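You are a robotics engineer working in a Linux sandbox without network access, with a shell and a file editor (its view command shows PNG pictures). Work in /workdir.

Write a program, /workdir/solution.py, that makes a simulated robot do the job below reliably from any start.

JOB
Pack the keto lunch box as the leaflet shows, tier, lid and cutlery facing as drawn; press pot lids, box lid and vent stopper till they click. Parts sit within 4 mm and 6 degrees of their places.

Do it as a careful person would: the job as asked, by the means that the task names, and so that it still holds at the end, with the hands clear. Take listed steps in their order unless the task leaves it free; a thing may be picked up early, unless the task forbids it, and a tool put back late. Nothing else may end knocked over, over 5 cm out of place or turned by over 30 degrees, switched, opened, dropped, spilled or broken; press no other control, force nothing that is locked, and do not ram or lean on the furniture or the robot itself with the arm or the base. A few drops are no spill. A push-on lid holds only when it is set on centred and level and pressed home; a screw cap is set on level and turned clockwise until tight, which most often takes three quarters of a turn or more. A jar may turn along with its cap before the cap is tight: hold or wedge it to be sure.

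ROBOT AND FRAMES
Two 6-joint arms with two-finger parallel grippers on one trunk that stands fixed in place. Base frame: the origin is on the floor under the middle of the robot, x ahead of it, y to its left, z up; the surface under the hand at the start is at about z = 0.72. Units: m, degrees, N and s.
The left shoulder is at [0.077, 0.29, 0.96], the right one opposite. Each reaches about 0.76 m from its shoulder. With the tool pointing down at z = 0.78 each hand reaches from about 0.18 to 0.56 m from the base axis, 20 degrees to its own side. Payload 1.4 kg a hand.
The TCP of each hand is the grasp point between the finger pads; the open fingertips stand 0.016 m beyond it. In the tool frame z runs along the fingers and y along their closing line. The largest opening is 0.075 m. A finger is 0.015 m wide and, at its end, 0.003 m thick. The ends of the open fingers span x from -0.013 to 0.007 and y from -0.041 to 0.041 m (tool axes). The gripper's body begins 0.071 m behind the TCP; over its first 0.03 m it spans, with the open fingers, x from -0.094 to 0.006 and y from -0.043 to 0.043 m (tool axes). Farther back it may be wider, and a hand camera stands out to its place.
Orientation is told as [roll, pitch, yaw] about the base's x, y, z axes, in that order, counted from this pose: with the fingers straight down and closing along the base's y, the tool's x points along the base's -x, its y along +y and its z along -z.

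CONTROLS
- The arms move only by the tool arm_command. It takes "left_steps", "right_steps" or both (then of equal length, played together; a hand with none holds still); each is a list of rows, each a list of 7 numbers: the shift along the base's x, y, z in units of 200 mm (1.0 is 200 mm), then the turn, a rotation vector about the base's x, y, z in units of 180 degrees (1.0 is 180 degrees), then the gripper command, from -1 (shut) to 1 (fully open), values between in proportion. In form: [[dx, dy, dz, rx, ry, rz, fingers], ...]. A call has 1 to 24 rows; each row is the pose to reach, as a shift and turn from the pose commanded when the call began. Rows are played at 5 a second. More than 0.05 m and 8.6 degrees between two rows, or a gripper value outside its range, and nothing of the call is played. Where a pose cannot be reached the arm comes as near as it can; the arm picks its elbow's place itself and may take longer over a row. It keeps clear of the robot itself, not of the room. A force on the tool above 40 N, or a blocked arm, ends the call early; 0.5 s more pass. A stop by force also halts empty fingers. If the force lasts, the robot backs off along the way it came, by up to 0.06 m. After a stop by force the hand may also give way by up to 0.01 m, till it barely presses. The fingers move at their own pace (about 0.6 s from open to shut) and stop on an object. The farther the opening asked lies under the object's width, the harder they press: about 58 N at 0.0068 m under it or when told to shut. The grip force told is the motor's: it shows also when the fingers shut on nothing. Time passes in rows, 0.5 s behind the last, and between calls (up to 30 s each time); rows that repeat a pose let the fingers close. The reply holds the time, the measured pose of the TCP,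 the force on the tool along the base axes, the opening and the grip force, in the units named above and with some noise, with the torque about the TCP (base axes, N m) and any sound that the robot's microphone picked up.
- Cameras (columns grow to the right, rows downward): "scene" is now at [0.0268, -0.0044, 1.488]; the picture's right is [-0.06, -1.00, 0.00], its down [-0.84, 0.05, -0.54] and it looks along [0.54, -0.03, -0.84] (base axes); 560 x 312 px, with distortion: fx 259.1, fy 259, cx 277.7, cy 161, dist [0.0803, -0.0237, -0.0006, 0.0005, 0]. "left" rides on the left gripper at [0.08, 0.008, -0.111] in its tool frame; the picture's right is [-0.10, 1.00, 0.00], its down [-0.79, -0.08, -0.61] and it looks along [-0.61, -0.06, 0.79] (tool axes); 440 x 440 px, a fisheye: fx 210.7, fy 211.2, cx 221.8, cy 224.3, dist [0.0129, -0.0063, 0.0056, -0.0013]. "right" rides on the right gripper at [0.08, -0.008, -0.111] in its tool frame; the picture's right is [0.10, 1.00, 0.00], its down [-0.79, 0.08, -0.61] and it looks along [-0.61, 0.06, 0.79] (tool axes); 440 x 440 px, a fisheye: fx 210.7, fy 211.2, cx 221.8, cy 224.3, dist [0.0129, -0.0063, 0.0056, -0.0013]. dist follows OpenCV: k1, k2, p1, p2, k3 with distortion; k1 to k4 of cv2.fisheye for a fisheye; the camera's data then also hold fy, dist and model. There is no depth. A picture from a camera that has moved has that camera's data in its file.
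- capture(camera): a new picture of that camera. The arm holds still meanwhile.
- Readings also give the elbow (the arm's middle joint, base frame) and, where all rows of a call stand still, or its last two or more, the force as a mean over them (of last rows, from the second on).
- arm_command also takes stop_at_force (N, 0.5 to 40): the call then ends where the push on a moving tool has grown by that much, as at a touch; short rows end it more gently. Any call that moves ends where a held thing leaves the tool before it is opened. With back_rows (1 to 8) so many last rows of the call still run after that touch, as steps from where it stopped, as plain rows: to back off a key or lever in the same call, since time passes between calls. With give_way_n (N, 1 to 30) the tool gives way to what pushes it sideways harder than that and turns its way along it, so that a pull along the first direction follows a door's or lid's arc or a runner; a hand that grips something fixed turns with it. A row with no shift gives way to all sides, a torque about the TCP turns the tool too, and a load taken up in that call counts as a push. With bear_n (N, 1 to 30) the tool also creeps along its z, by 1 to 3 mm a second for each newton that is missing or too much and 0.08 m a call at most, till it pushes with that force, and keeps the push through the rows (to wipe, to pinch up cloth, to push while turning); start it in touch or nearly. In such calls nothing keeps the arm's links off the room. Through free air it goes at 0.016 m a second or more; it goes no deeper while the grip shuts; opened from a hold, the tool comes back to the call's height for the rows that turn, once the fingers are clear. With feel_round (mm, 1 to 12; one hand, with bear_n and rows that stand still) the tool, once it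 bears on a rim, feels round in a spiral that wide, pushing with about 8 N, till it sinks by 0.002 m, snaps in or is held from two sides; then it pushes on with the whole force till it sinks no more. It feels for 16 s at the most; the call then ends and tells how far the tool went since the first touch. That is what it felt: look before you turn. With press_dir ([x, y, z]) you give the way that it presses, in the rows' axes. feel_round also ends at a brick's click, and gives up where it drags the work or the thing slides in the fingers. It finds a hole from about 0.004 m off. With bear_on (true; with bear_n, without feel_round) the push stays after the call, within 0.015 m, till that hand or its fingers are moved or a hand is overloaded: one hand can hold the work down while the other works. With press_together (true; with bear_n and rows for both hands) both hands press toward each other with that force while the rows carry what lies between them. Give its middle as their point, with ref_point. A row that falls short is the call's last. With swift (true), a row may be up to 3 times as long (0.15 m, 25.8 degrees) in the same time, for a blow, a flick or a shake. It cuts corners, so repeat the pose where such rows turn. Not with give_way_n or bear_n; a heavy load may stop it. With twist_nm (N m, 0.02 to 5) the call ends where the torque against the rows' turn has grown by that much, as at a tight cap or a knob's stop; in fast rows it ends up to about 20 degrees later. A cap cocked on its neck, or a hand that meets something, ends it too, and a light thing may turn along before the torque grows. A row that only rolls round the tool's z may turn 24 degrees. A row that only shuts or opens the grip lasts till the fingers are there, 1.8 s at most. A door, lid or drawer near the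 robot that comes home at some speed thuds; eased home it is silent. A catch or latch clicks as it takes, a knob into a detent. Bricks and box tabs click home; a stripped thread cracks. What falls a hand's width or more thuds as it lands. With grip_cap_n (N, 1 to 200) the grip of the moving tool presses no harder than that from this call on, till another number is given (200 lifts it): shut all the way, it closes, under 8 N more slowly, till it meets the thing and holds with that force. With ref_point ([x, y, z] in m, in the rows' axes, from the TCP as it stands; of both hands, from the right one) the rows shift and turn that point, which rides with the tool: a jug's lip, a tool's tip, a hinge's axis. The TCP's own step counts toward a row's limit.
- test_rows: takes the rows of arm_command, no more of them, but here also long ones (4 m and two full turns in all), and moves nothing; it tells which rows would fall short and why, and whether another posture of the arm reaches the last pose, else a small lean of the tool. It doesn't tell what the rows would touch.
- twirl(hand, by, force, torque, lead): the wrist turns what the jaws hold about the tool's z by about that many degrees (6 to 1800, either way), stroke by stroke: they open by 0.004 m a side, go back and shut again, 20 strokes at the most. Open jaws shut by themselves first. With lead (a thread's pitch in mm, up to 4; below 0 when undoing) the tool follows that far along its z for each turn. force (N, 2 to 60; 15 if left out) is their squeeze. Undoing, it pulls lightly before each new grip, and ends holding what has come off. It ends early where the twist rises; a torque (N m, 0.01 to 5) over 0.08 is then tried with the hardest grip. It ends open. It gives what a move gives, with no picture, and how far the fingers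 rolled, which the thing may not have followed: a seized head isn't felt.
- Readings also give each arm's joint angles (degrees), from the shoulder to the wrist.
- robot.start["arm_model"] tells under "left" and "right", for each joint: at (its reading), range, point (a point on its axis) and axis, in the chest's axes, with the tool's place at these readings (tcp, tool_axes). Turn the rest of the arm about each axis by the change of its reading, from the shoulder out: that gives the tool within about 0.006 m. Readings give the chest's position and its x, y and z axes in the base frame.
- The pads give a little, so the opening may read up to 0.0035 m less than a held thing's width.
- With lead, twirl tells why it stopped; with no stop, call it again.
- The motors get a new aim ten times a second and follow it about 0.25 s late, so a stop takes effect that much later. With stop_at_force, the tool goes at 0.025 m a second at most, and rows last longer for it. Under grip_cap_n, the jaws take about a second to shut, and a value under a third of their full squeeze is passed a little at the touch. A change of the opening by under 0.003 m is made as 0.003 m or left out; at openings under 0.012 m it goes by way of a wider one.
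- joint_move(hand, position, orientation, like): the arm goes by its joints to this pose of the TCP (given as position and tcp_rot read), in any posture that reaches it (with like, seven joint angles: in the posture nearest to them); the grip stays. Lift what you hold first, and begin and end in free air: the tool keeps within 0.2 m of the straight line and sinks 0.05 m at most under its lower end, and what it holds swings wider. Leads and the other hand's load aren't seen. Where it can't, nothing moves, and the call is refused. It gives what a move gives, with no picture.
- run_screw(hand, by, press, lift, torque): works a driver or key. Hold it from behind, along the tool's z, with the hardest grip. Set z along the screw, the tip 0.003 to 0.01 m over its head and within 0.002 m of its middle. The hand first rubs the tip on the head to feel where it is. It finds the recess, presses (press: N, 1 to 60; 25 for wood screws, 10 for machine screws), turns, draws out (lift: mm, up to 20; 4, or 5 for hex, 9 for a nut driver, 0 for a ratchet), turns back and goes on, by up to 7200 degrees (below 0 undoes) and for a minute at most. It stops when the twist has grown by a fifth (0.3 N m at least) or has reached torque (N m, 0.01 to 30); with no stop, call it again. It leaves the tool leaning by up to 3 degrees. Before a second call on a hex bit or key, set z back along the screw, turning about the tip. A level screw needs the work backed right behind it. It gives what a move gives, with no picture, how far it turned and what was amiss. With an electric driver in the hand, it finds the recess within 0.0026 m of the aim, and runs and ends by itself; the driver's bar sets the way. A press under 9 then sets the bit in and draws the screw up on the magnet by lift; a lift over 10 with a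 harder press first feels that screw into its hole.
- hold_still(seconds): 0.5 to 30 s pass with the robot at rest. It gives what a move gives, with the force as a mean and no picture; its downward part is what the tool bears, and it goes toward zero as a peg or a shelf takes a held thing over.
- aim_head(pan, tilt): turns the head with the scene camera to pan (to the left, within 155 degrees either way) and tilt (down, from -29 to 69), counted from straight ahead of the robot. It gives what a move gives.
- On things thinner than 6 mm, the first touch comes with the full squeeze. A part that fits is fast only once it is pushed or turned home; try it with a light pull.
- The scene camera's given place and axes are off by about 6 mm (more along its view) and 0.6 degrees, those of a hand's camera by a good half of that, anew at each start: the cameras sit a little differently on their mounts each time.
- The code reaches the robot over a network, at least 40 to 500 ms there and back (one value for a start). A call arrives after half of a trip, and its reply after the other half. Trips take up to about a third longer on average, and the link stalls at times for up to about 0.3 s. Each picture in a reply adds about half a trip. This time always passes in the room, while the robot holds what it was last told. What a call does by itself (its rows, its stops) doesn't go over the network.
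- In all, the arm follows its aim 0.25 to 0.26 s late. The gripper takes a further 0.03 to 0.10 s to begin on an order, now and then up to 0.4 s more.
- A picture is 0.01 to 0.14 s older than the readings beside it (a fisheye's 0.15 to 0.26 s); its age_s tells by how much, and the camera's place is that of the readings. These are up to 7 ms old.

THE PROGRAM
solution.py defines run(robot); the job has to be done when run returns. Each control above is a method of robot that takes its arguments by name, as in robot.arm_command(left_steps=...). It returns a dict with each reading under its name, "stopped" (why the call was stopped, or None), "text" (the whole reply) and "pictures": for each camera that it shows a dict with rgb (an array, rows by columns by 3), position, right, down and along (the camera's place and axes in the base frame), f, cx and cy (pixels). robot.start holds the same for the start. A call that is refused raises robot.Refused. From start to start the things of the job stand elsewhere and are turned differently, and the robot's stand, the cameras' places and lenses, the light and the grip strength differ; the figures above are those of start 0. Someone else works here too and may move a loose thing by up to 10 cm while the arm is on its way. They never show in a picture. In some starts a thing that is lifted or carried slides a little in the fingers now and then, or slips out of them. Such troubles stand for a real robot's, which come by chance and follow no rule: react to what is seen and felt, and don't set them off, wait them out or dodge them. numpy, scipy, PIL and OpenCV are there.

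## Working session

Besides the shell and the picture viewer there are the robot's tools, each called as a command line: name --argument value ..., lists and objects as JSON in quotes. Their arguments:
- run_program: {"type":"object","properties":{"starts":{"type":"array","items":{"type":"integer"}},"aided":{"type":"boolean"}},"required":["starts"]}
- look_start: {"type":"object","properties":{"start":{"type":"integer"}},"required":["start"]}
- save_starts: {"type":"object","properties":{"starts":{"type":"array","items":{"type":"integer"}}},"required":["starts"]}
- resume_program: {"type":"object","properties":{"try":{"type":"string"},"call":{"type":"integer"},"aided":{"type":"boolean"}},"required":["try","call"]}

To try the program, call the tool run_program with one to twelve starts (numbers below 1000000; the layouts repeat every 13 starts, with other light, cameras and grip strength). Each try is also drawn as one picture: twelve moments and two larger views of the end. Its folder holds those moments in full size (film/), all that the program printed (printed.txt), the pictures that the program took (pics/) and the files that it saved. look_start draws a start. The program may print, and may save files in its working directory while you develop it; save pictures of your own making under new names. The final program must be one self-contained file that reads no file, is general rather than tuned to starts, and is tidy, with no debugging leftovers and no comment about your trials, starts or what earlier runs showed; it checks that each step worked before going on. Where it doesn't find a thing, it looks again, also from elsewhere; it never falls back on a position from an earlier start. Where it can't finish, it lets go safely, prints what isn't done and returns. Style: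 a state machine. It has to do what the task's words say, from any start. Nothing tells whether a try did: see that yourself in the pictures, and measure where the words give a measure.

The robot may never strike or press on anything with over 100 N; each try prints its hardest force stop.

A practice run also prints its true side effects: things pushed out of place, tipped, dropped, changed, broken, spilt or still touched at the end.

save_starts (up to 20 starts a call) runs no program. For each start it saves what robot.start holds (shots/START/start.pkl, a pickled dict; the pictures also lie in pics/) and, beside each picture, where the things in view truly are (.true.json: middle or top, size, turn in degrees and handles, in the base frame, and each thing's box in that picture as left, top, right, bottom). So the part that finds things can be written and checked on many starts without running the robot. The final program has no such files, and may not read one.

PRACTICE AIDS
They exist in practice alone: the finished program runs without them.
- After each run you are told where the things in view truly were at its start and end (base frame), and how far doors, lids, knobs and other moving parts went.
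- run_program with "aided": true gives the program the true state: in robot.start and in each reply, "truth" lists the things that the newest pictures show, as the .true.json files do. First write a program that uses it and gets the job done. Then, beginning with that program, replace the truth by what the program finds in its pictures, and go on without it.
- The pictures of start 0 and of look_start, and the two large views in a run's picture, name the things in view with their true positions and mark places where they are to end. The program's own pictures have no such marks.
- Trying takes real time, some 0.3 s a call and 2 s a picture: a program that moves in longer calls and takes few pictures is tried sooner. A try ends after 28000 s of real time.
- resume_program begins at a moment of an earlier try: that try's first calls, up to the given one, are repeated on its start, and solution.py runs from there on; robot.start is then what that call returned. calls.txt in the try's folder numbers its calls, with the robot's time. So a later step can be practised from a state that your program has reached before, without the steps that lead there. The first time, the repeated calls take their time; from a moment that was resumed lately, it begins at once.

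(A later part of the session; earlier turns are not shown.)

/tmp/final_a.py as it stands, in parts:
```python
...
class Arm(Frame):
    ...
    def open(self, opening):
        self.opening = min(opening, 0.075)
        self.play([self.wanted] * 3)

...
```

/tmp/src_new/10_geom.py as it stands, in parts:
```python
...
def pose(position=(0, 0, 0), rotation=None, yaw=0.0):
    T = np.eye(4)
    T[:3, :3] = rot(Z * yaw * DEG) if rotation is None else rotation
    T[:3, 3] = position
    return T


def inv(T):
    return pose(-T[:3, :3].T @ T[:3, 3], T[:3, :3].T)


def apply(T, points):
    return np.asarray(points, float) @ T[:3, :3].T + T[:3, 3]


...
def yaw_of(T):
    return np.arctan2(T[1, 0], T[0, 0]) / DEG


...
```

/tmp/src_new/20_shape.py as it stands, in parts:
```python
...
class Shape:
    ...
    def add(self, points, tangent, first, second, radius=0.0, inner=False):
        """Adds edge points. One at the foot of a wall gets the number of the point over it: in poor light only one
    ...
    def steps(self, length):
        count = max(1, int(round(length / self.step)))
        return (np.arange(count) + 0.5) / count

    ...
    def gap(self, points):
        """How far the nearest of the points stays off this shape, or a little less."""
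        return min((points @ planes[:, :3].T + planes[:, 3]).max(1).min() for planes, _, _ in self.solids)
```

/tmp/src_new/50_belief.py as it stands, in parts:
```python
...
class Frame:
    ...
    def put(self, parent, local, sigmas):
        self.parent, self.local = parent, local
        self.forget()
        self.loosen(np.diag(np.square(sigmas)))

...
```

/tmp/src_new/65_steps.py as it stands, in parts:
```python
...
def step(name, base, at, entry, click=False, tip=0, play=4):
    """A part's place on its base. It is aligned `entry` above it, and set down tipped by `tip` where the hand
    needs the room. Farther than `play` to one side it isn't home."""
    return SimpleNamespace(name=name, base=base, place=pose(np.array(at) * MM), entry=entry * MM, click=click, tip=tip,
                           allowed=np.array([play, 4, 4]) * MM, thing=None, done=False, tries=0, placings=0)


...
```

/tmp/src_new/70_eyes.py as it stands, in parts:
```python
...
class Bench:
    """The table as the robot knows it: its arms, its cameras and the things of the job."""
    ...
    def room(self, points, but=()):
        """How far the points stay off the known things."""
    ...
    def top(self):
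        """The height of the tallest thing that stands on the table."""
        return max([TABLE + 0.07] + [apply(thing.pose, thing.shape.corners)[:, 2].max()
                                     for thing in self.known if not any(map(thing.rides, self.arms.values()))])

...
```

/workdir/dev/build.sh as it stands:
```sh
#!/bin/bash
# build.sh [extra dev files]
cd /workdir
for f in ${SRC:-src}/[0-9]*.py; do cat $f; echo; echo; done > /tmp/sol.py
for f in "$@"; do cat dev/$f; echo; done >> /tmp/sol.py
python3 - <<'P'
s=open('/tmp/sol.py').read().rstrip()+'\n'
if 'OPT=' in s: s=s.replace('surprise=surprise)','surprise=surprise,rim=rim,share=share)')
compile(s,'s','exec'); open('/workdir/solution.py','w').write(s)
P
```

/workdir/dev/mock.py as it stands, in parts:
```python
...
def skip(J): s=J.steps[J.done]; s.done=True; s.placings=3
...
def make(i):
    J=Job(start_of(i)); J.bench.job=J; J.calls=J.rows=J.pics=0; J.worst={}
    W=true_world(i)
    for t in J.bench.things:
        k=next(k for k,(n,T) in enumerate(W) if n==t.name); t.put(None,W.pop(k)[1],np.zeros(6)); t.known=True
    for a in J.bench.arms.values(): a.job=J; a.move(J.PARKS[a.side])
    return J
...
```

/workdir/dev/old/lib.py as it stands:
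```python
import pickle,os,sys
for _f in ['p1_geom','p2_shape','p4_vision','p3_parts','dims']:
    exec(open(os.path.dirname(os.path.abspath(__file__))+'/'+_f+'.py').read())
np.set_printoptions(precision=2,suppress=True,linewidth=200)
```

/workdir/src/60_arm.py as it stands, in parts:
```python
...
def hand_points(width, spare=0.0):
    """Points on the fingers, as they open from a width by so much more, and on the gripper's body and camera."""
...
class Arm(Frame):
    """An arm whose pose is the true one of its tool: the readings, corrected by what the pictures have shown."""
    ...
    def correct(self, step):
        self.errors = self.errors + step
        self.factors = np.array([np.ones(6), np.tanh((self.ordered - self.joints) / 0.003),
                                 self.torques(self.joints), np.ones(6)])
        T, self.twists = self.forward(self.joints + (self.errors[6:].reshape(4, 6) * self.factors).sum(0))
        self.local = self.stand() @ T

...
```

```bash
cd /workdir; cat dev/mock.py; sed -n 20,40p dev/moved.py
```

```text
"""kinematic mock: python3 mock.py layouts... [v]"""
from lib import *
V='v' in sys.argv
Job.done=property(lambda J:next((i for i,s in enumerate(J.steps) if not s.done),21))
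def skip(J): s=J.steps[J.done]; s.done=True; s.placings=3
def play(self,path,**o):
    J=self.job; J.calls+=(len(path)+23)//24; J.rows+=len(path)
    for q in path:
        self.wanted=self.ordered=self.joints=q; self.correct(0); T=self.pose
        lee=self.leeway(q); J.worst['lee']=min(J.worst.get('lee',1),lee)
        J.worst['lim']=min(J.worst.get('lim',9),np.minimum(q-self.limits[:,0],self.limits[:,1]-q).min()/DEG/1e3)
        if len(path)!=24 or q is path[-1]:
            r=J.bench.room(apply(T,np.vstack(hand_points(self.width))),[J.thing]); J.worst['room']=min(J.worst.get('room',1),r)
            if r<-.0005 and 'w' in sys.argv: print('   ',J.state,round(r*1e3,1),T[:3,3]*1e3,self.width,[t.name for t in J.bench.known if t is not J.thing and J.bench.room(apply(T,np.vstack(hand_points(self.width))),[u for u in J.bench.known if u is not t])<0])
            if J.held and J.state in('carry',):
                if J.thing.position[2]>.76: J.worst['load']=min(J.worst.get('load',1),J.bench.room(apply(J.thing.pose,J.thing.shape.edges[::3,:3]),[J.thing])); J.worst['tilt']=min(J.worst.get('tilt',0),-tilt_of(J.thing.pose)/1e3)
    w=GRIPS[J.thing.name].width if J.thing else 0
    self.width=max(self.opening,w); self.squeeze=99; self.reply={**self.reply,self.side+'_force':[0,0,40]}
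Arm.play=play; Arm.press=lambda s,*a:setattr(s,'clicked',True)
def look(self,arm,*s,**k):
    self.job.calls+=1; self.job.pics+=1
    for t in self.things: t.shown,t.match=99,1
Arm.land=lambda s,g,*a:s.glide(g,12,.8)
Bench.look=look; Bench.face=lambda *a:None
_sh=Arm.shut
def make(i):
    J=Job(start_of(i)); J.bench.job=J; J.calls=J.rows=J.pics=0; J.worst={}
    W=true_world(i)
    for t in J.bench.things:
        k=next(k for k,(n,T) in enumerate(W) if n==t.name); t.put(None,W.pop(k)[1],np.zeros(6)); t.known=True
    for a in J.bench.arms.values(): a.job=J; a.move(J.PARKS[a.side])
    return J
if __name__=='__main__':
  for i in [int(a) for a in sys.argv[1:] if a.isdigit()]:
    J=make(i); state=J.next_step; t0=time.time(); line=''
    if 'up' in sys.argv: only=[0]+list(range(13,21))
    elif 'low' in sys.argv: only=range(7)
    else: only=range(21)
    while state:
        J.state=state.__name__
        while J.state=='next_step' and J.done<21 and J.done not in only: skip(J)
        if J.state=='seek': print(i,'NO PLAN',J.done,J.thing.name); J.thing.known=True; skip(J); state=J.next_step; continue
        state=state()
        if J.state=='plan' and state==J.approach:
            T=J.thing.pose@J.grasp; U=J.setting(J.goal)@J.grasp; a=J.arm; J.worst={}
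            line='%2d %2d %-13s %s lean %3.0f g(%4.0f %4.0f) yaw %4.0f>%4.0f j6 %4.0f>%4.0f'%(i,J.done,J.thing.name,a.side[0],np.degrees(np.arcsin(-T[2,0])),*apply(J.grasp,PINCH)[:2]*1e3,wrap(yaw_of(T)+180),wrap(yaw_of(U)+180),a.posture(T)[5]/DEG,a.posture(U)[5]/DEG)+(' at %s'%(J.goal[:2,3]*1e3).round() if not J.base else '')
        if J.state=='check':
            w={k:round(v*1e3) for k,v in J.worst.items()}
            if V or w['room']<1 or w['lee']<8 or w.get('load',9)<3: print(line,' '.join(f'{k} {v}' for k,v in w.items()))
    print(i,'calls',J.calls,'pics',J.pics,'rows',J.rows,'cpu %.0f'%(time.time()-t0))
            else: t.put(J.steps[J.step.base].thing,J.step.place,np.zeros(6))
            skip(J)
        J.next_step(); t=J.thing; T0=T=t.pose
        for _ in range(200*MOVE):
            a=rng.uniform(0,6.28); T=pose(T0[:3,3]+rng.uniform(.03,.1)*np.array([np.cos(a),np.sin(a),0]),yaw=yaw_of(T0)+rng.uniform(-25,25))
            if clear(J,t,T): break
        else: T=T0
        t.put(None,T,np.zeros(6)); way=''
        for _ in range(4):
            J.next_step()
            if J.plan()!=J.approach: way+='X'; break
            way+=J.arm.side[0]
            t.put(J.base,J.place,np.zeros(6))
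            if not J.relaying: break
        else: way+='?'
        res.append(way)
        if way[-1] in 'X?': print('   ',k,'layout',i,way,(T[:2,3]*1e3).round(),round(yaw_of(T)),'from',(T0[:2,3]*1e3).round(),'box',(J.root.position[:2]*1e3).round())
    print(k,t.name,{w:res.count(w) for w in set(res)},'%.0fs'%(time.time()-t0),flush=True)
```

```bash
cd /workdir/dev && cat > mock2.py <<'P'
"""every loose thing is moved at its first approach; reports planned near-collisions. mock2.py seed layouts..."""
from mock import *
import mock
rng=np.random.default_rng(int(sys.argv[1]))
def clear(J,t,T):
    P=apply(T,np.vstack([t.shape.edges[:,:3],t.shape.corners]))
    if P[:,0].min()<.25 or P[:,0].max()>.70 or P[:,1].min()<-.63: return False
    if J.bench.room(P,[t])<.004: return False
    return all(o is t or t.shape.gap(apply(inv(T)@o.pose,np.vstack([o.shape.edges[:,:3],o.shape.corners])))>.004 for o in J.bench.known)
_play=Arm.play
def play(self,path,**o):
    J=self.job
    if getattr(J,'state','') in('approach','seek','plan','check') and not J.held and len(path)!=24:
        H=np.vstack(hand_points(self.opening)); worst=9
        for q in path:
            self.wanted=self.ordered=self.joints=q; self.correct(0); P=apply(self.pose,H)
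            if P[:,2].min()<J.bench.top()+.012: worst=min(worst,J.bench.room(P))
        if worst<.012: print('   NEAR',J.state,J.done,J.thing.name,round(worst*1e3),flush=True)
    _play(self,path,**o)
Arm.play=play
Bench.find=lambda *a,**k:None
for i in map(int,sys.argv[2:]):
    J=make(i); state=J.next_step; t0=time.time(); moved=set(); line=''
    def look(self,arm,*s,**k):
        for t in self.things: t.shown,t.match=99,1
        t=J.thing
        if J.state=='approach' and J.done not in moved and t.name not in('egg','divider','spoon','fork'):
            moved.add(J.done); T0=t.pose
            for _ in range(200):
                a=rng.uniform(0,6.28); T=pose(T0[:3,3]+rng.uniform(.03,.07)*np.array([np.cos(a),np.sin(a),0]),yaw=yaw_of(T0)+rng.uniform(-25,25))
                if clear(J,t,T): t.put(None,T,np.zeros(6)); break
    Bench.look=look
    while state:
        J.state=state.__name__
        if J.state=='seek':
            print(i,'NO PLAN',J.done,J.thing.name,(J.thing.position*1e3).round(),flush=True); J.thing.known=True
            if J.done==0: break
            J.thing.put(J.steps[J.step.base].thing,J.step.place,np.zeros(6)); skip(J); state=J.next_step; continue
        state=state()
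        if J.state=='check':
            w={k:round(v*1e3) for k,v in J.worst.items()}; J.worst={}
            if w['room']<1 or w['lee']<8 or w.get('load',9)<3 or w.get('tilt',0)<-12: print(i,J.done,J.thing.name,J.relaying,w,flush=True)
    print(i,'done',J.done,'cpu %.0f'%(time.time()-t0),flush=True)
P
(timeout 560 python3 mock2.py 1 0 3 5 > /tmp/m1.txt 2>&1 &); timeout 560 python3 mock2.py 2 8 6 11 > /tmp/m2.txt 2>&1; sleep 5; cat /tmp/m1.txt /tmp/m2.txt
```

```text
0 3 ice pack False {'lee': 17, 'lim': 18, 'room': 0, 'load': 9, 'tilt': -9}
0 done 21 cpu 142
3 done 21 cpu 154
5 done 21 cpu 148
8 1 box False {'lee': 77, 'lim': 1, 'room': 50, 'load': 2, 'tilt': 0}
8 3 ice pack False {'lee': 26, 'lim': 24, 'room': -1, 'load': 10, 'tilt': -9}
8 done 21 cpu 150
6 done 21 cpu 144
11 3 ice pack False {'lee': 16, 'lim': 14, 'room': 0, 'load': 11, 'tilt': -9}
11 done 21 cpu 151
```

```bash
cd /workdir && dev/build.sh && wc -l solution.py && grep -n -E "OPT|truth|dump|TODO|pickle|open\(" solution.py | head; awk 'length>120' solution.py | wc -l; python3 -c "import ast;ast.parse(open('solution.py').read())" && cp solution.py /tmp/final_b.py && diff /tmp/final_a.py /tmp/final_b.py
```

```text
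1805 solution.py
1012:    def open(self, opening):
1710:        arm.open(max(roomy, default=least))
1756:            arm.open(max(arm.opening, arm.width + 0.008))
0
627c627,629
<         """The thing's pose, set upright about one of its points unless it clearly leans."""
---
>         """The thing's pose, set upright about one of its points unless it clearly leans. A divider may lean far in
>         its rack and would jam there if it were lifted so: the fingers right it about a point near its foot."""
>         point, limit = (point * [1, 1, 0.4], 14) if self.name == "divider" else (point, 5)
629c631
<         return upright if tilt_of(self.pose) < 5 else self.pose
---
>         return upright if tilt_of(self.pose) < limit else self.pose
914c916,919
<             path.append(self.inverse(pose(position, rot(t * yaw * Z) @ rot(t * tip) @ A[:3, :3]), path[-1])[0])
---
>             T = pose(position, rot(t * yaw * Z) @ rot(t * tip) @ A[:3, :3])
>             options = (self.inverse(nearer, path[-1]) for nearer in self.drawn_in(T))
>             reached = next((joints for joints, miss in options if miss < 1 * MM), None)
>             path.append(self.inverse(T, path[-1])[0] if reached is None else reached)
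916a922,927
>     def drawn_in(self, T):
>         """A pose, and then that pose ever nearer to the shoulder: the tool would sink on its way to one that lies
>         out of reach."""
>         inward = unit((self.pivots[0] - T[:3, 3]) * [1, 1, 0])
>         return (shifted(T, far * inward) for far in np.arange(0, 0.1, 0.008))
> 
930,932c941
<             inward = unit((self.pivots[0] - goal[:3, 3]) * [1, 1, 0])
<             postures = (self.posture(shifted(goal, far * inward)) for far in np.arange(0, 0.08, 0.008))
<             end = next((joints for joints in postures if joints is not None), None)
---
>             end = next((joints for joints in map(self.posture, self.drawn_in(goal)) if joints is not None), None)
```

run_program --starts '[86,87,88,89,90,91,92,93,94,95,96,97]' --aided false

```text
start 86: the program ran to its end; ended at 2436 s after 751 calls; force stops 0; side effects: none; picture: runs/032_start86/film.png
truly, at the start (base frame, m): upper tier middle [0.54, 0.2, 0.752], turned -1.0 degrees; dip pot middle [0.527, -0.401, 0.748], turned -87.0 degrees; hard boiled egg middle [0.518, -0.25, 0.758], turned -87.0 degrees; hard boiled egg middle [0.522, -0.325, 0.758], turned -87.0 degrees; dip pot middle [0.532, -0.477, 0.748], turned -87.0 degrees; waxed cheese round middle [0.595, -0.245, 0.737], turned -87.0 degrees; waxed cheese round middle [0.599, -0.321, 0.737], turned -87.0 degrees; almond cup middle [0.452, -0.572, 0.742], turned -87.0 degrees; lunch fork middle [0.388, 0.028, 0.739], turned -90.0 degrees; lunch spoon middle [0.388, -0.128, 0.739], turned -90.0 degrees; divider middle [0.446, 0.002, 0.758], turned -90.0 degrees; divider middle [0.486, 0.002, 0.758], turned -90.0 degrees; ice pack middle [0.445, -0.454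, 0.737], turned 3.0 degrees; egg cradle middle [0.434, -0.293, 0.752], turned 3.0 degrees; olive cup middle [0.532, -0.567, 0.742], turned -87.0 degrees; blueberry cup middle [0.612, -0.562, 0.742], turned -87.0 degrees
truly, at the end (base frame, m): upper tier middle [0.298, -0.396, 0.81], turned -90.0 degrees; lunch fork middle [0.252, -0.396, 0.848], turned -91.0 degrees; lunch spoon middle [0.343, -0.396, 0.848], turned -91.0 degrees; lunch box lid middle [0.298, -0.396, 0.843], turned -91.0 degrees; vent stopper middle [0.297, -0.492, 0.847], turned -148.0 degrees; lunch box middle [0.297, -0.397, 0.756], turned -90.0 degrees; snack board middle [0.522, -0.407, 0.73], turned -87.0 degrees; lid board middle [0.542, 0.294, 0.724], turned -91.0 degrees

start 87: the program ran to its end; ended at 2204 s after 749 calls; force stops 0; side effects: none; picture: runs/032_start87/film.png
truly, at the start (base frame, m): upper tier middle [0.56, 0.199, 0.752], turned 1.0 degrees; dip pot middle [0.543, -0.402, 0.748], turned -90.0 degrees; hard boiled egg middle [0.544, -0.25, 0.758], turned -90.0 degrees; hard boiled egg middle [0.543, -0.326, 0.758], turned -90.0 degrees; dip pot middle [0.543, -0.478, 0.748], turned -90.0 degrees; waxed cheese round middle [0.621, -0.251, 0.737], turned -90.0 degrees; waxed cheese round middle [0.62, -0.327, 0.737], turned -90.0 degrees; almond cup middle [0.458, -0.568, 0.742], turned -90.0 degrees; lunch fork middle [0.388, 0.028, 0.739], turned -90.0 degrees; lunch spoon middle [0.388, -0.128, 0.739], turned -90.0 degrees; divider middle [0.446, 0.002, 0.758], turned -90.0 degrees; divider middle [0.486, 0.002, 0.758], turned -90.0 degrees; ice pack middle [0.458, -0.45, 0.737], turned 0.0 degrees; egg cradle middle [0.457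, -0.288, 0.752], turned 0.0 degrees; olive cup middle [0.538, -0.568, 0.742], turned -90.0 degrees; blueberry cup middle [0.618, -0.569, 0.742], turned -90.0 degrees
truly, at the end (base frame, m): upper tier middle [0.324, -0.376, 0.81], turned -90.0 degrees; lunch fork middle [0.278, -0.375, 0.848], turned -91.0 degrees; lunch spoon middle [0.37, -0.377, 0.848], turned -91.0 degrees; lunch box lid middle [0.324, -0.376, 0.843], turned -91.0 degrees; vent stopper middle [0.323, -0.472, 0.847], turned -149.0 degrees; lunch box middle [0.324, -0.377, 0.756], turned -90.0 degrees; snack board middle [0.538, -0.408, 0.73], turned -90.0 degrees; lid board middle [0.559, 0.293, 0.724], turned -89.0 degrees

start 88: the program ran to its end; ended at 2512 s after 759 calls; force stops 0; side effects: none; picture: runs/032_start88/film.png
truly, at the start (base frame, m): upper tier middle [0.539, 0.214, 0.752], turned 5.0 degrees; dip pot middle [0.56, -0.394, 0.748], turned -90.0 degrees; hard boiled egg middle [0.56, -0.242, 0.758], turned -90.0 degrees; hard boiled egg middle [0.56, -0.318, 0.758], turned -90.0 degrees; dip pot middle [0.56, -0.47, 0.748], turned -90.0 degrees; waxed cheese round middle [0.637, -0.242, 0.737], turned -90.0 degrees; waxed cheese round middle [0.637, -0.318, 0.737], turned -90.0 degrees; almond cup middle [0.475, -0.56, 0.742], turned -90.0 degrees; lunch fork middle [0.388, 0.028, 0.739], turned -90.0 degrees; lunch spoon middle [0.388, -0.128, 0.739], turned -90.0 degrees; divider middle [0.446, 0.002, 0.758], turned -90.0 degrees; divider middle [0.486, 0.002, 0.758], turned -90.0 degrees; ice pack middle [0.475, -0.442, 0.737], turned 0.0 degrees; egg cradle middle [0.474, -0.28, 0.752], turned 0.0 degrees; olive cup middle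 [0.555, -0.56, 0.742], turned -90.0 degrees; blueberry cup middle [0.635, -0.56, 0.742], turned -90.0 degrees
truly, at the end (base frame, m): upper tier middle [0.34, -0.371, 0.81], turned -90.0 degrees; lunch fork middle [0.294, -0.369, 0.848], turned -91.0 degrees; lunch spoon middle [0.386, -0.37, 0.848], turned -90.0 degrees; lunch box lid middle [0.34, -0.371, 0.843], turned -90.0 degrees; vent stopper middle [0.34, -0.467, 0.847], turned -151.0 degrees; lunch box middle [0.341, -0.37, 0.756], turned -91.0 degrees; snack board middle [0.555, -0.4, 0.73], turned -90.0 degrees; lid board middle [0.531, 0.308, 0.724], turned -85.0 degrees

start 89: the program ran to its end; ended at 2293 s after 761 calls; force stops 0; side effects: none; picture: runs/032_start89/film.png
truly, at the start (base frame, m): upper tier middle [0.562, 0.21, 0.752], turned -2.0 degrees; dip pot middle [0.56, -0.394, 0.748], turned -90.0 degrees; hard boiled egg middle [0.56, -0.242, 0.758], turned -90.0 degrees; hard boiled egg middle [0.56, -0.318, 0.758], turned -90.0 degrees; dip pot middle [0.56, -0.47, 0.748], turned -90.0 degrees; waxed cheese round middle [0.637, -0.242, 0.737], turned -90.0 degrees; waxed cheese round middle [0.637, -0.318, 0.737], turned -90.0 degrees; almond cup middle [0.475, -0.56, 0.742], turned -90.0 degrees; lunch fork middle [0.388, 0.028, 0.739], turned -90.0 degrees; lunch spoon middle [0.388, -0.128, 0.739], turned -90.0 degrees; divider middle [0.446, 0.002, 0.758], turned -90.0 degrees; divider middle [0.486, 0.002, 0.758], turned -90.0 degrees; ice pack middle [0.475, -0.442, 0.737], turned 0.0 degrees; egg cradle middle [0.474, -0.28, 0.752], turned 0.0 degrees; olive cup middle [0.555, -0.56, 0.742], turned -90.0 degrees; blueberry cup middle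 [0.635, -0.56, 0.742], turned -90.0 degrees
truly, at the end (base frame, m): upper tier middle [0.337, -0.37, 0.81], turned -90.0 degrees; lunch fork middle [0.29, -0.371, 0.848], turned -90.0 degrees; lunch spoon middle [0.382, -0.369, 0.848], turned -90.0 degrees; lunch box lid middle [0.337, -0.37, 0.843], turned -90.0 degrees; vent stopper middle [0.336, -0.466, 0.847], turned -140.0 degrees; lunch box middle [0.336, -0.371, 0.756], turned -90.0 degrees; snack board middle [0.555, -0.4, 0.73], turned -90.0 degrees; lid board middle [0.566, 0.304, 0.724], turned -92.0 degrees

start 90: the program ran to its end; ended at 2493 s after 733 calls; force stops 0; side effects: none; picture: runs/032_start90/film.png
truly, at the start (base frame, m): upper tier middle [0.55, 0.204, 0.752], turned -1.0 degrees; dip pot middle [0.566, -0.401, 0.748], turned -91.0 degrees; hard boiled egg middle [0.569, -0.249, 0.758], turned -91.0 degrees; hard boiled egg middle [0.567, -0.325, 0.758], turned -91.0 degrees; dip pot middle [0.564, -0.477, 0.748], turned -91.0 degrees; waxed cheese round middle [0.646, -0.251, 0.737], turned -91.0 degrees; waxed cheese round middle [0.644, -0.327, 0.737], turned -91.0 degrees; almond cup middle [0.478, -0.565, 0.742], turned -91.0 degrees; lunch fork middle [0.388, 0.028, 0.739], turned -90.0 degrees; lunch spoon middle [0.388, -0.128, 0.739], turned -90.0 degrees; divider middle [0.446, 0.002, 0.758], turned -90.0 degrees; divider middle [0.486, 0.002, 0.758], turned -90.0 degrees; ice pack middle [0.48, -0.447, 0.737], turned -1.0 degrees; egg cradle middle [0.482, -0.285, 0.752], turned -1.0 degrees; olive cup middle [0.558, -0.567, 0.742], turned -91.0 degrees; blueberry cup middle [0.638, -0.568, 0.742], turned -91.0 degrees
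truly, at the end (base frame, m): upper tier middle [0.328, -0.381, 0.81], turned -90.0 degrees; lunch fork middle [0.281, -0.381, 0.848], turned -89.0 degrees; lunch spoon middle [0.373, -0.381, 0.848], turned -89.0 degrees; lunch box lid middle [0.328, -0.381, 0.843], turned -89.0 degrees; vent stopper middle [0.329, -0.477, 0.847], turned -136.0 degrees; lunch box middle [0.328, -0.381, 0.756], turned -90.0 degrees; snack board middle [0.561, -0.407, 0.73], turned -91.0 degrees; lid board middle [0.552, 0.298, 0.724], turned -91.0 degrees

start 91: the program ran to its end; ended at 2307 s after 740 calls; force stops 0; side effects: none; picture: runs/032_start91/film.png
truly, at the start (base frame, m): upper tier middle [0.548, 0.213, 0.752], turned -5.0 degrees; dip pot middle [0.56, -0.394, 0.748], turned -90.0 degrees; hard boiled egg middle [0.56, -0.242, 0.758], turned -90.0 degrees; hard boiled egg middle [0.56, -0.318, 0.758], turned -90.0 degrees; dip pot middle [0.56, -0.47, 0.748], turned -90.0 degrees; waxed cheese round middle [0.637, -0.242, 0.737], turned -90.0 degrees; waxed cheese round middle [0.637, -0.318, 0.737], turned -90.0 degrees; almond cup middle [0.475, -0.56, 0.742], turned -90.0 degrees; lunch fork middle [0.388, 0.028, 0.739], turned -90.0 degrees; lunch spoon middle [0.388, -0.128, 0.739], turned -90.0 degrees; divider middle [0.446, 0.003, 0.758], turned -90.0 degrees; divider middle [0.486, 0.003, 0.758], turned -90.0 degrees; ice pack middle [0.475, -0.442, 0.737], turned 0.0 degrees; egg cradle middle [0.474, -0.28, 0.752], turned 0.0 degrees; olive cup middle [0.555, -0.56, 0.742], turned -90.0 degrees; blueberry cup middle [0.635, -0.56, 0.742], turned -90.0 degrees
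truly, at the end (base frame, m): upper tier middle [0.332, -0.375, 0.81], turned -90.0 degrees; lunch fork middle [0.286, -0.375, 0.848], turned -91.0 degrees; lunch spoon middle [0.377, -0.376, 0.848], turned -91.0 degrees; lunch box lid middle [0.332, -0.375, 0.843], turned -91.0 degrees; vent stopper middle [0.331, -0.471, 0.847], turned -138.0 degrees; lunch box middle [0.332, -0.374, 0.756], turned -90.0 degrees; snack board middle [0.555, -0.4, 0.73], turned -90.0 degrees; lid board middle [0.556, 0.306, 0.724], turned -95.0 degrees

start 92: the program ran to its end; ended at 2503 s after 887 calls; force stops 0; side effects: none; picture: runs/032_start92/film.png
truly, at the start (base frame, m): upper tier middle [0.566, 0.215, 0.752], turned -9.0 degrees; dip pot middle [0.56, -0.394, 0.748], turned -90.0 degrees; hard boiled egg middle [0.56, -0.242, 0.758], turned -90.0 degrees; hard boiled egg middle [0.56, -0.318, 0.758], turned -90.0 degrees; dip pot middle [0.56, -0.47, 0.748], turned -90.0 degrees; waxed cheese round middle [0.637, -0.242, 0.737], turned -90.0 degrees; waxed cheese round middle [0.637, -0.318, 0.737], turned -90.0 degrees; almond cup middle [0.475, -0.56, 0.742], turned -90.0 degrees; lunch fork middle [0.388, 0.028, 0.739], turned -90.0 degrees; lunch spoon middle [0.388, -0.128, 0.739], turned -90.0 degrees; divider middle [0.446, 0.002, 0.758], turned -90.0 degrees; divider middle [0.486, 0.002, 0.758], turned -90.0 degrees; ice pack middle [0.475, -0.442, 0.737], turned 0.0 degrees; egg cradle middle [0.474, -0.28, 0.752], turned 0.0 degrees; olive cup middle [0.555, -0.56, 0.742], turned -90.0 degrees; blueberry cup middle [0.635, -0.56, 0.742], turned -90.0 degrees
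truly, at the end (base frame, m): upper tier middle [0.335, -0.38, 0.81], turned -90.0 degrees; lunch fork middle [0.288, -0.379, 0.848], turned -91.0 degrees; lunch spoon middle [0.38, -0.38, 0.848], turned -91.0 degrees; lunch box lid middle [0.335, -0.38, 0.843], turned -91.0 degrees; vent stopper middle [0.334, -0.476, 0.847], turned -140.0 degrees; lunch box middle [0.336, -0.38, 0.756], turned -91.0 degrees; snack board middle [0.555, -0.4, 0.73], turned -90.0 degrees; lid board middle [0.58, 0.308, 0.724], turned -99.0 degrees

start 93: the program ran to its end; ended at 2537 s after 774 calls; force stops 0; side effects: none; picture: runs/032_start93/film.png
truly, at the start (base frame, m): upper tier middle [0.575, 0.214, 0.752], turned 6.0 degrees; dip pot middle [0.56, -0.394, 0.748], turned -90.0 degrees; hard boiled egg middle [0.56, -0.242, 0.758], turned -90.0 degrees; hard boiled egg middle [0.56, -0.318, 0.758], turned -90.0 degrees; dip pot middle [0.56, -0.47, 0.748], turned -90.0 degrees; waxed cheese round middle [0.637, -0.242, 0.737], turned -90.0 degrees; waxed cheese round middle [0.637, -0.318, 0.737], turned -90.0 degrees; almond cup middle [0.475, -0.56, 0.742], turned -90.0 degrees; lunch fork middle [0.388, 0.028, 0.739], turned -90.0 degrees; lunch spoon middle [0.388, -0.128, 0.739], turned -90.0 degrees; divider middle [0.446, 0.002, 0.758], turned -90.0 degrees; divider middle [0.486, 0.002, 0.758], turned -90.0 degrees; ice pack middle [0.475, -0.442, 0.737], turned 0.0 degrees; egg cradle middle [0.474, -0.28, 0.752], turned 0.0 degrees; olive cup middle [0.555, -0.56, 0.742], turned -90.0 degrees; blueberry cup middle [0.635, -0.56, 0.742], turned -90.0 degrees
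truly, at the end (base frame, m): upper tier middle [0.329, -0.375, 0.81], turned -90.0 degrees; lunch fork middle [0.282, -0.374, 0.848], turned -91.0 degrees; lunch spoon middle [0.374, -0.374, 0.848], turned -90.0 degrees; lunch box lid middle [0.329, -0.375, 0.843], turned -90.0 degrees; vent stopper middle [0.328, -0.471, 0.847], turned -139.0 degrees; lunch box middle [0.329, -0.375, 0.756], turned -91.0 degrees; snack board middle [0.555, -0.4, 0.73], turned -90.0 degrees; lid board middle [0.566, 0.308, 0.724], turned -84.0 degrees

start 94: the program ran to its end; ended at 2219 s after 715 calls; force stops 0; side effects: none; picture: runs/032_start94/film.png
truly, at the start (base frame, m): upper tier middle [0.549, 0.196, 0.752], turned -1.0 degrees; dip pot middle [0.56, -0.394, 0.748], turned -90.0 degrees; hard boiled egg middle [0.56, -0.242, 0.758], turned -90.0 degrees; hard boiled egg middle [0.56, -0.318, 0.758], turned -90.0 degrees; dip pot middle [0.56, -0.47, 0.748], turned -90.0 degrees; waxed cheese round middle [0.637, -0.242, 0.737], turned -90.0 degrees; waxed cheese round middle [0.637, -0.318, 0.737], turned -90.0 degrees; almond cup middle [0.475, -0.56, 0.742], turned -90.0 degrees; lunch fork middle [0.388, 0.028, 0.739], turned -90.0 degrees; lunch spoon middle [0.388, -0.128, 0.739], turned -90.0 degrees; divider middle [0.446, 0.002, 0.758], turned -90.0 degrees; divider middle [0.486, 0.002, 0.758], turned -90.0 degrees; ice pack middle [0.475, -0.442, 0.737], turned 0.0 degrees; egg cradle middle [0.474, -0.28, 0.752], turned 0.0 degrees; olive cup middle [0.555, -0.56, 0.742], turned -90.0 degrees; blueberry cup middle [0.635, -0.56, 0.742], turned -90.0 degrees
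truly, at the end (base frame, m): upper tier middle [0.337, -0.374, 0.81], turned -91.0 degrees; lunch fork middle [0.29, -0.373, 0.848], turned -91.0 degrees; lunch spoon middle [0.382, -0.374, 0.848], turned -91.0 degrees; lunch box lid middle [0.337, -0.374, 0.843], turned -91.0 degrees; vent stopper middle [0.335, -0.47, 0.847], turned -140.0 degrees; lunch box middle [0.338, -0.375, 0.756], turned -91.0 degrees; snack board middle [0.555, -0.4, 0.73], turned -90.0 degrees; lid board middle [0.55, 0.29, 0.724], turned -91.0 degrees

start 95: the program ran to its end; ended at 2229 s after 725 calls; force stops 0; side effects: none; picture: runs/032_start95/film.png
truly, at the start (base frame, m): upper tier middle [0.543, 0.211, 0.752], turned -5.0 degrees; dip pot middle [0.551, -0.397, 0.748], turned -90.0 degrees; hard boiled egg middle [0.551, -0.245, 0.758], turned -90.0 degrees; hard boiled egg middle [0.551, -0.321, 0.758], turned -90.0 degrees; dip pot middle [0.551, -0.473, 0.748], turned -90.0 degrees; waxed cheese round middle [0.628, -0.245, 0.737], turned -90.0 degrees; waxed cheese round middle [0.628, -0.321, 0.737], turned -90.0 degrees; almond cup middle [0.465, -0.563, 0.742], turned -90.0 degrees; lunch fork middle [0.388, 0.028, 0.739], turned -90.0 degrees; lunch spoon middle [0.388, -0.128, 0.739], turned -90.0 degrees; divider middle [0.446, 0.002, 0.758], turned -90.0 degrees; divider middle [0.486, 0.002, 0.758], turned -90.0 degrees; ice pack middle [0.466, -0.445, 0.737], turned 0.0 degrees; egg cradle middle [0.465, -0.283, 0.752], turned 0.0 degrees; olive cup middle [0.545, -0.563, 0.742], turned -90.0 degrees; blueberry cup middle [0.625, -0.563, 0.742], turned -90.0 degrees
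truly, at the end (base frame, m): upper tier middle [0.33, -0.374, 0.81], turned -90.0 degrees; lunch fork middle [0.283, -0.373, 0.848], turned -91.0 degrees; lunch spoon middle [0.375, -0.374, 0.848], turned -91.0 degrees; lunch box lid middle [0.33, -0.374, 0.843], turned -90.0 degrees; vent stopper middle [0.329, -0.47, 0.847], turned -151.0 degrees; lunch box middle [0.33, -0.375, 0.756], turned -90.0 degrees; snack board middle [0.546, -0.403, 0.73], turned -90.0 degrees; lid board middle [0.551, 0.305, 0.724], turned -95.0 degrees

start 96: the program ran to its end; ended at 2166 s after 740 calls; force stops 0; side effects: none; picture: runs/032_start96/film.png
truly, at the start (base frame, m): upper tier middle [0.579, 0.209, 0.752], turned 4.0 degrees; dip pot middle [0.56, -0.394, 0.748], turned -90.0 degrees; hard boiled egg middle [0.56, -0.242, 0.758], turned -90.0 degrees; hard boiled egg middle [0.56, -0.318, 0.758], turned -90.0 degrees; dip pot middle [0.56, -0.47, 0.748], turned -90.0 degrees; waxed cheese round middle [0.637, -0.242, 0.737], turned -90.0 degrees; waxed cheese round middle [0.637, -0.318, 0.737], turned -90.0 degrees; almond cup middle [0.475, -0.56, 0.742], turned -90.0 degrees; lunch fork middle [0.388, 0.028, 0.739], turned -90.0 degrees; lunch spoon middle [0.388, -0.128, 0.739], turned -90.0 degrees; divider middle [0.446, 0.002, 0.758], turned -90.0 degrees; divider middle [0.486, 0.002, 0.758], turned -90.0 degrees; ice pack middle [0.475, -0.442, 0.737], turned 0.0 degrees; egg cradle middle [0.474, -0.28, 0.752], turned 0.0 degrees; olive cup middle [0.555, -0.56, 0.742], turned -90.0 degrees; blueberry cup middle [0.635, -0.56, 0.742], turned -90.0 degrees
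truly, at the end (base frame, m): upper tier middle [0.33, -0.373, 0.81], turned -90.0 degrees; lunch fork middle [0.284, -0.372, 0.848], turned -90.0 degrees; lunch spoon middle [0.375, -0.373, 0.848], turned -90.0 degrees; lunch box lid middle [0.33, -0.373, 0.843], turned -90.0 degrees; vent stopper middle [0.33, -0.469, 0.847], turned -139.0 degrees; lunch box middle [0.33, -0.374, 0.756], turned -90.0 degrees; snack board middle [0.555, -0.4, 0.73], turned -90.0 degrees; lid board middle [0.572, 0.303, 0.724], turned -86.0 degrees

start 97: the program ran to its end; ended at 2207 s after 733 calls; force stops 0; side effects: none; picture: runs/032_start97/film.png
truly, at the start (base frame, m): upper tier middle [0.52, 0.214, 0.752], turned -7.0 degrees; dip pot middle [0.552, -0.399, 0.748], turned -91.0 degrees; hard boiled egg middle [0.556, -0.247, 0.758], turned -91.0 degrees; hard boiled egg middle [0.554, -0.323, 0.758], turned -91.0 degrees; dip pot middle [0.551, -0.475, 0.748], turned -91.0 degrees; waxed cheese round middle [0.633, -0.249, 0.737], turned -91.0 degrees; waxed cheese round middle [0.631, -0.325, 0.737], turned -91.0 degrees; almond cup middle [0.463, -0.563, 0.742], turned -91.0 degrees; lunch fork middle [0.388, 0.028, 0.739], turned -90.0 degrees; lunch spoon middle [0.388, -0.128, 0.739], turned -90.0 degrees; divider middle [0.446, 0.002, 0.758], turned -90.0 degrees; divider middle [0.486, 0.002, 0.758], turned -90.0 degrees; ice pack middle [0.466, -0.445, 0.737], turned -1.0 degrees; egg cradle middle [0.469, -0.283, 0.752], turned -1.0 degrees; olive cup middle [0.543, -0.565, 0.742], turned -91.0 degrees; blueberry cup middle [0.623, -0.567, 0.742], turned -91.0 degrees
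truly, at the end (base frame, m): upper tier middle [0.332, -0.375, 0.81], turned -90.0 degrees; lunch fork middle [0.286, -0.374, 0.848], turned -91.0 degrees; lunch spoon middle [0.377, -0.374, 0.848], turned -91.0 degrees; lunch box lid middle [0.332, -0.375, 0.843], turned -91.0 degrees; vent stopper middle [0.331, -0.471, 0.847], turned -139.0 degrees; lunch box middle [0.332, -0.374, 0.756], turned -90.0 degrees; snack board middle [0.547, -0.405, 0.73], turned -91.0 degrees; lid board middle [0.532, 0.307, 0.724], turned -97.0 degrees
```

```bash
cd /workdir; for s in 86 87 88 89 90 91 92 93 94 95 96 97; do echo "== $s"; cat runs/032_start$s/printed.txt | tail -n 15; done; cat dev/inter.py; timeout 200 python3 dev/inter.py 032; ls -la v/
```

```text
== 86
== 87
== 88
== 89
== 90
== 91
== 92
== 93
== 94
== 95
== 96
== 97
# inter.py RUN : last look at the lower box and at the tier in each try
import sys,glob,os,json,cv2,numpy as np
ims=[]
for d in sorted(glob.glob(f'/workdir/runs/{sys.argv[1]}_start*')):
    P=sorted((int(os.path.basename(f).split('_')[0]),f) for f in glob.glob(d+'/pics/*.json'))[3:]
    J=[(n,f,json.load(open(f))) for n,f in P]
    L=[i for i,(n,f,j) in enumerate(J) if 'left' in f and n>100 and j['position'][0]>.4 and j['position'][1]>.2]
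    firsts=[i for k,i in enumerate(L) if k==0 or i-L[k-1]>14][:2]
    for i in firsts:
        n,f,j=J[i-2 if i==firsts[0] else i-1]; im=cv2.imread(f[:-4]+'png')[20:290,50:390]; im=np.ascontiguousarray(im); cv2.putText(im,f'{d[-2:]}:{n}',(3,14),0,.5,(255,255,255)); ims.append(im)
for k in (0,1):
    s=ims[k::2]; s+=[s[0]*0]*(-len(s)%4); cv2.imwrite(f'/workdir/v/{"ab"[k]}.png',np.vstack([np.hstack(s[i:i+4]) for i in range(0,len(s),4)]))
total 10884
drwxr-xr-x 2 agent agent    4096 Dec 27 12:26 .
drwxr-xr-x 9 agent agent    4096 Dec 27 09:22 ..
-rw-r--r-- 1 agent agent 1778816 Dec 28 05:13 a.png
-rw-r--r-- 1 agent agent 1763512 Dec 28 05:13 b.png
-rw-r--r-- 1 agent agent 3606753 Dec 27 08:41 g0.png
-rw-r--r-- 1 agent agent 3677210 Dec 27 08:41 g1.png
-rw-r--r-- 1 agent agent  300090 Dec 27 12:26 s.png
```

View /workdir/v/a.png

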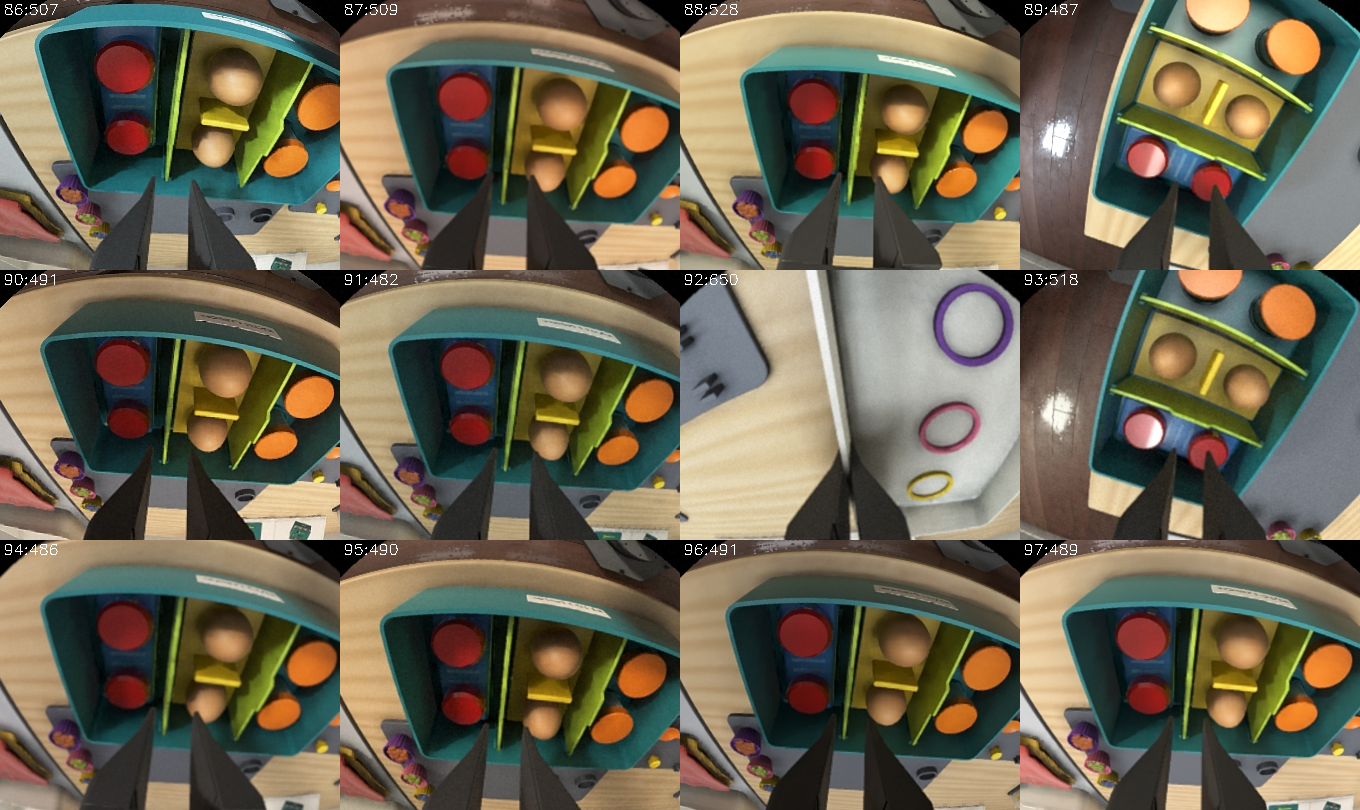

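View /workdir/v/b.png

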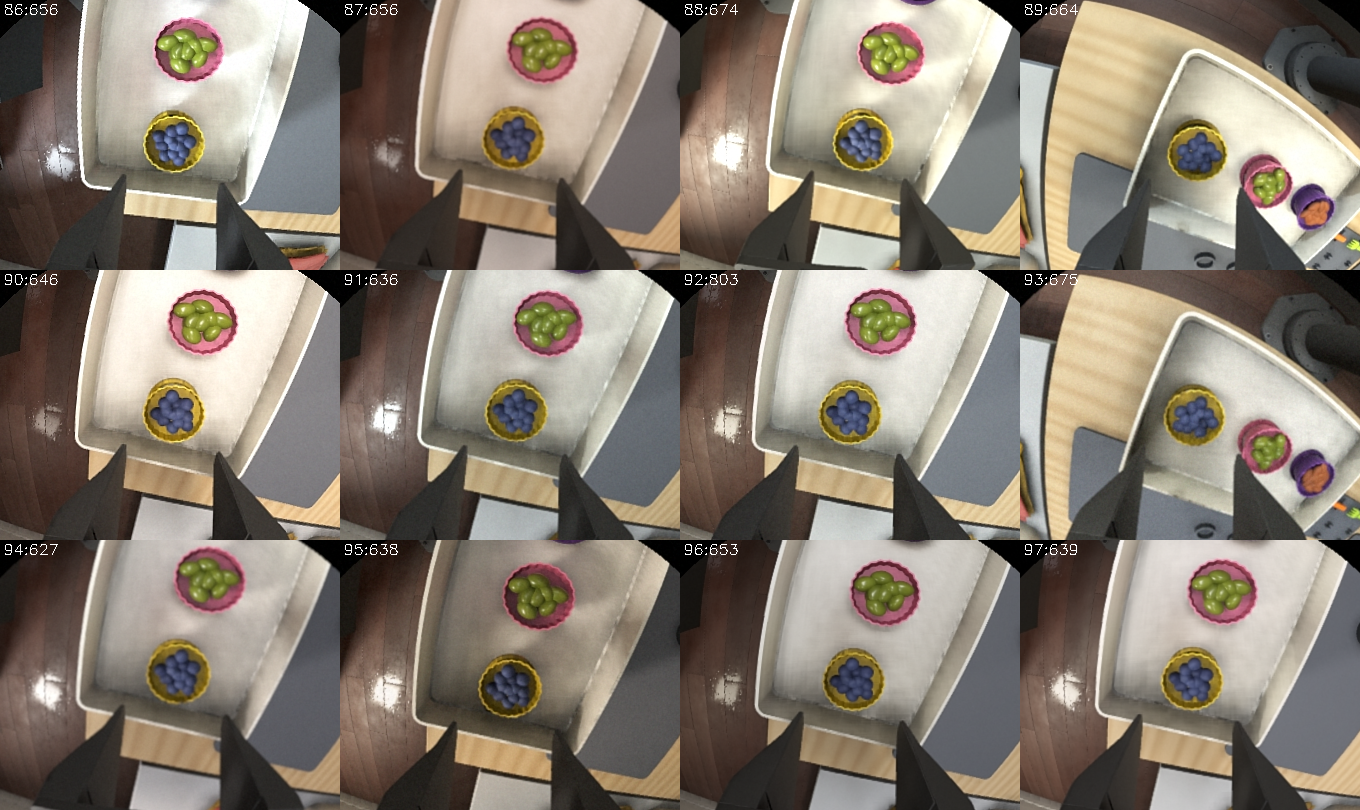

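```bash
cd /workdir && cat dev/seq.py | head -40; timeout 100 python3 dev/seq.py 032_start92 | head -150
```

```text
# seq.py run : compact camera track
import sys,glob,os,json,numpy as np
run=sys.argv[1]
P=sorted((int(os.path.basename(f).split('_')[0]),f) for f in glob.glob(f'/workdir/runs/{run}/pics/*.json'))[3:]
last=None;out=[]
for n,f in P:
    p=np.array(json.load(open(f))['position'])*1e3; cam=os.path.basename(f).split('_')[1][0]
    if last is not None and cam==last[0] and np.linalg.norm(p[:2]-last[1][:2])<40: out[-1][2]+=1
    else: out.append([n,f'{cam}{p[0]:.0f},{p[1]:.0f}',1])
    last=cam,p
print(' '.join(f'{n}:{s}x{c}' for n,s,c in out if c>=3 or s[0]!='r'))
3:s22,-6x1 7:l396,371x1 10:l408,218x1 22:r482,-175x4 42:r214,-504x4 59:r387,-285x4 72:r331,-288x5 90:r469,-346x4 103:r243,-442x4 122:r364,-411x4 134:r249,-326x4 153:r597,-411x4 165:r249,-271x5 181:r446,-320x4 193:r260,-381x4 212:r591,-329x4 225:r207,-384x4 241:r507,-320x4 252:r249,-416x4 271:r515,-267x4 289:r319,-330x4 305:r508,-372x4 316:r257,-77x4 330:r267,-33x4 340:r289,-302x7 364:r505,-443x4 375:r259,-78x4 389:r278,-19x4 400:r236,-291x7 424:r452,-93x4 434:r244,-342x4 456:r493,-113x4 468:r222,-422x4 490:l447,170x4 502:l214,147x6 530:l449,162x8 557:l212,148x6 586:l452,159x8 612:l213,146x7 643:l452,155x4 657:l479,304x4 669:l368,146x6 685:r359,-47x4 701:r419,-466x3 713:r371,-549x4 726:r289,-221x5 741:r430,-507x4 753:r219,-364x4 772:r500,-504x5 785:r229,-373x4 806:l471,425x4 817:l290,154x4 833:r284,-31x4 848:r344,-446x6 867:r388,-173x4 879:r272,-436x5 898:r396,-203x4 909:r392,-449x4 926:r385,-59x4 938:r300,-451x4
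```

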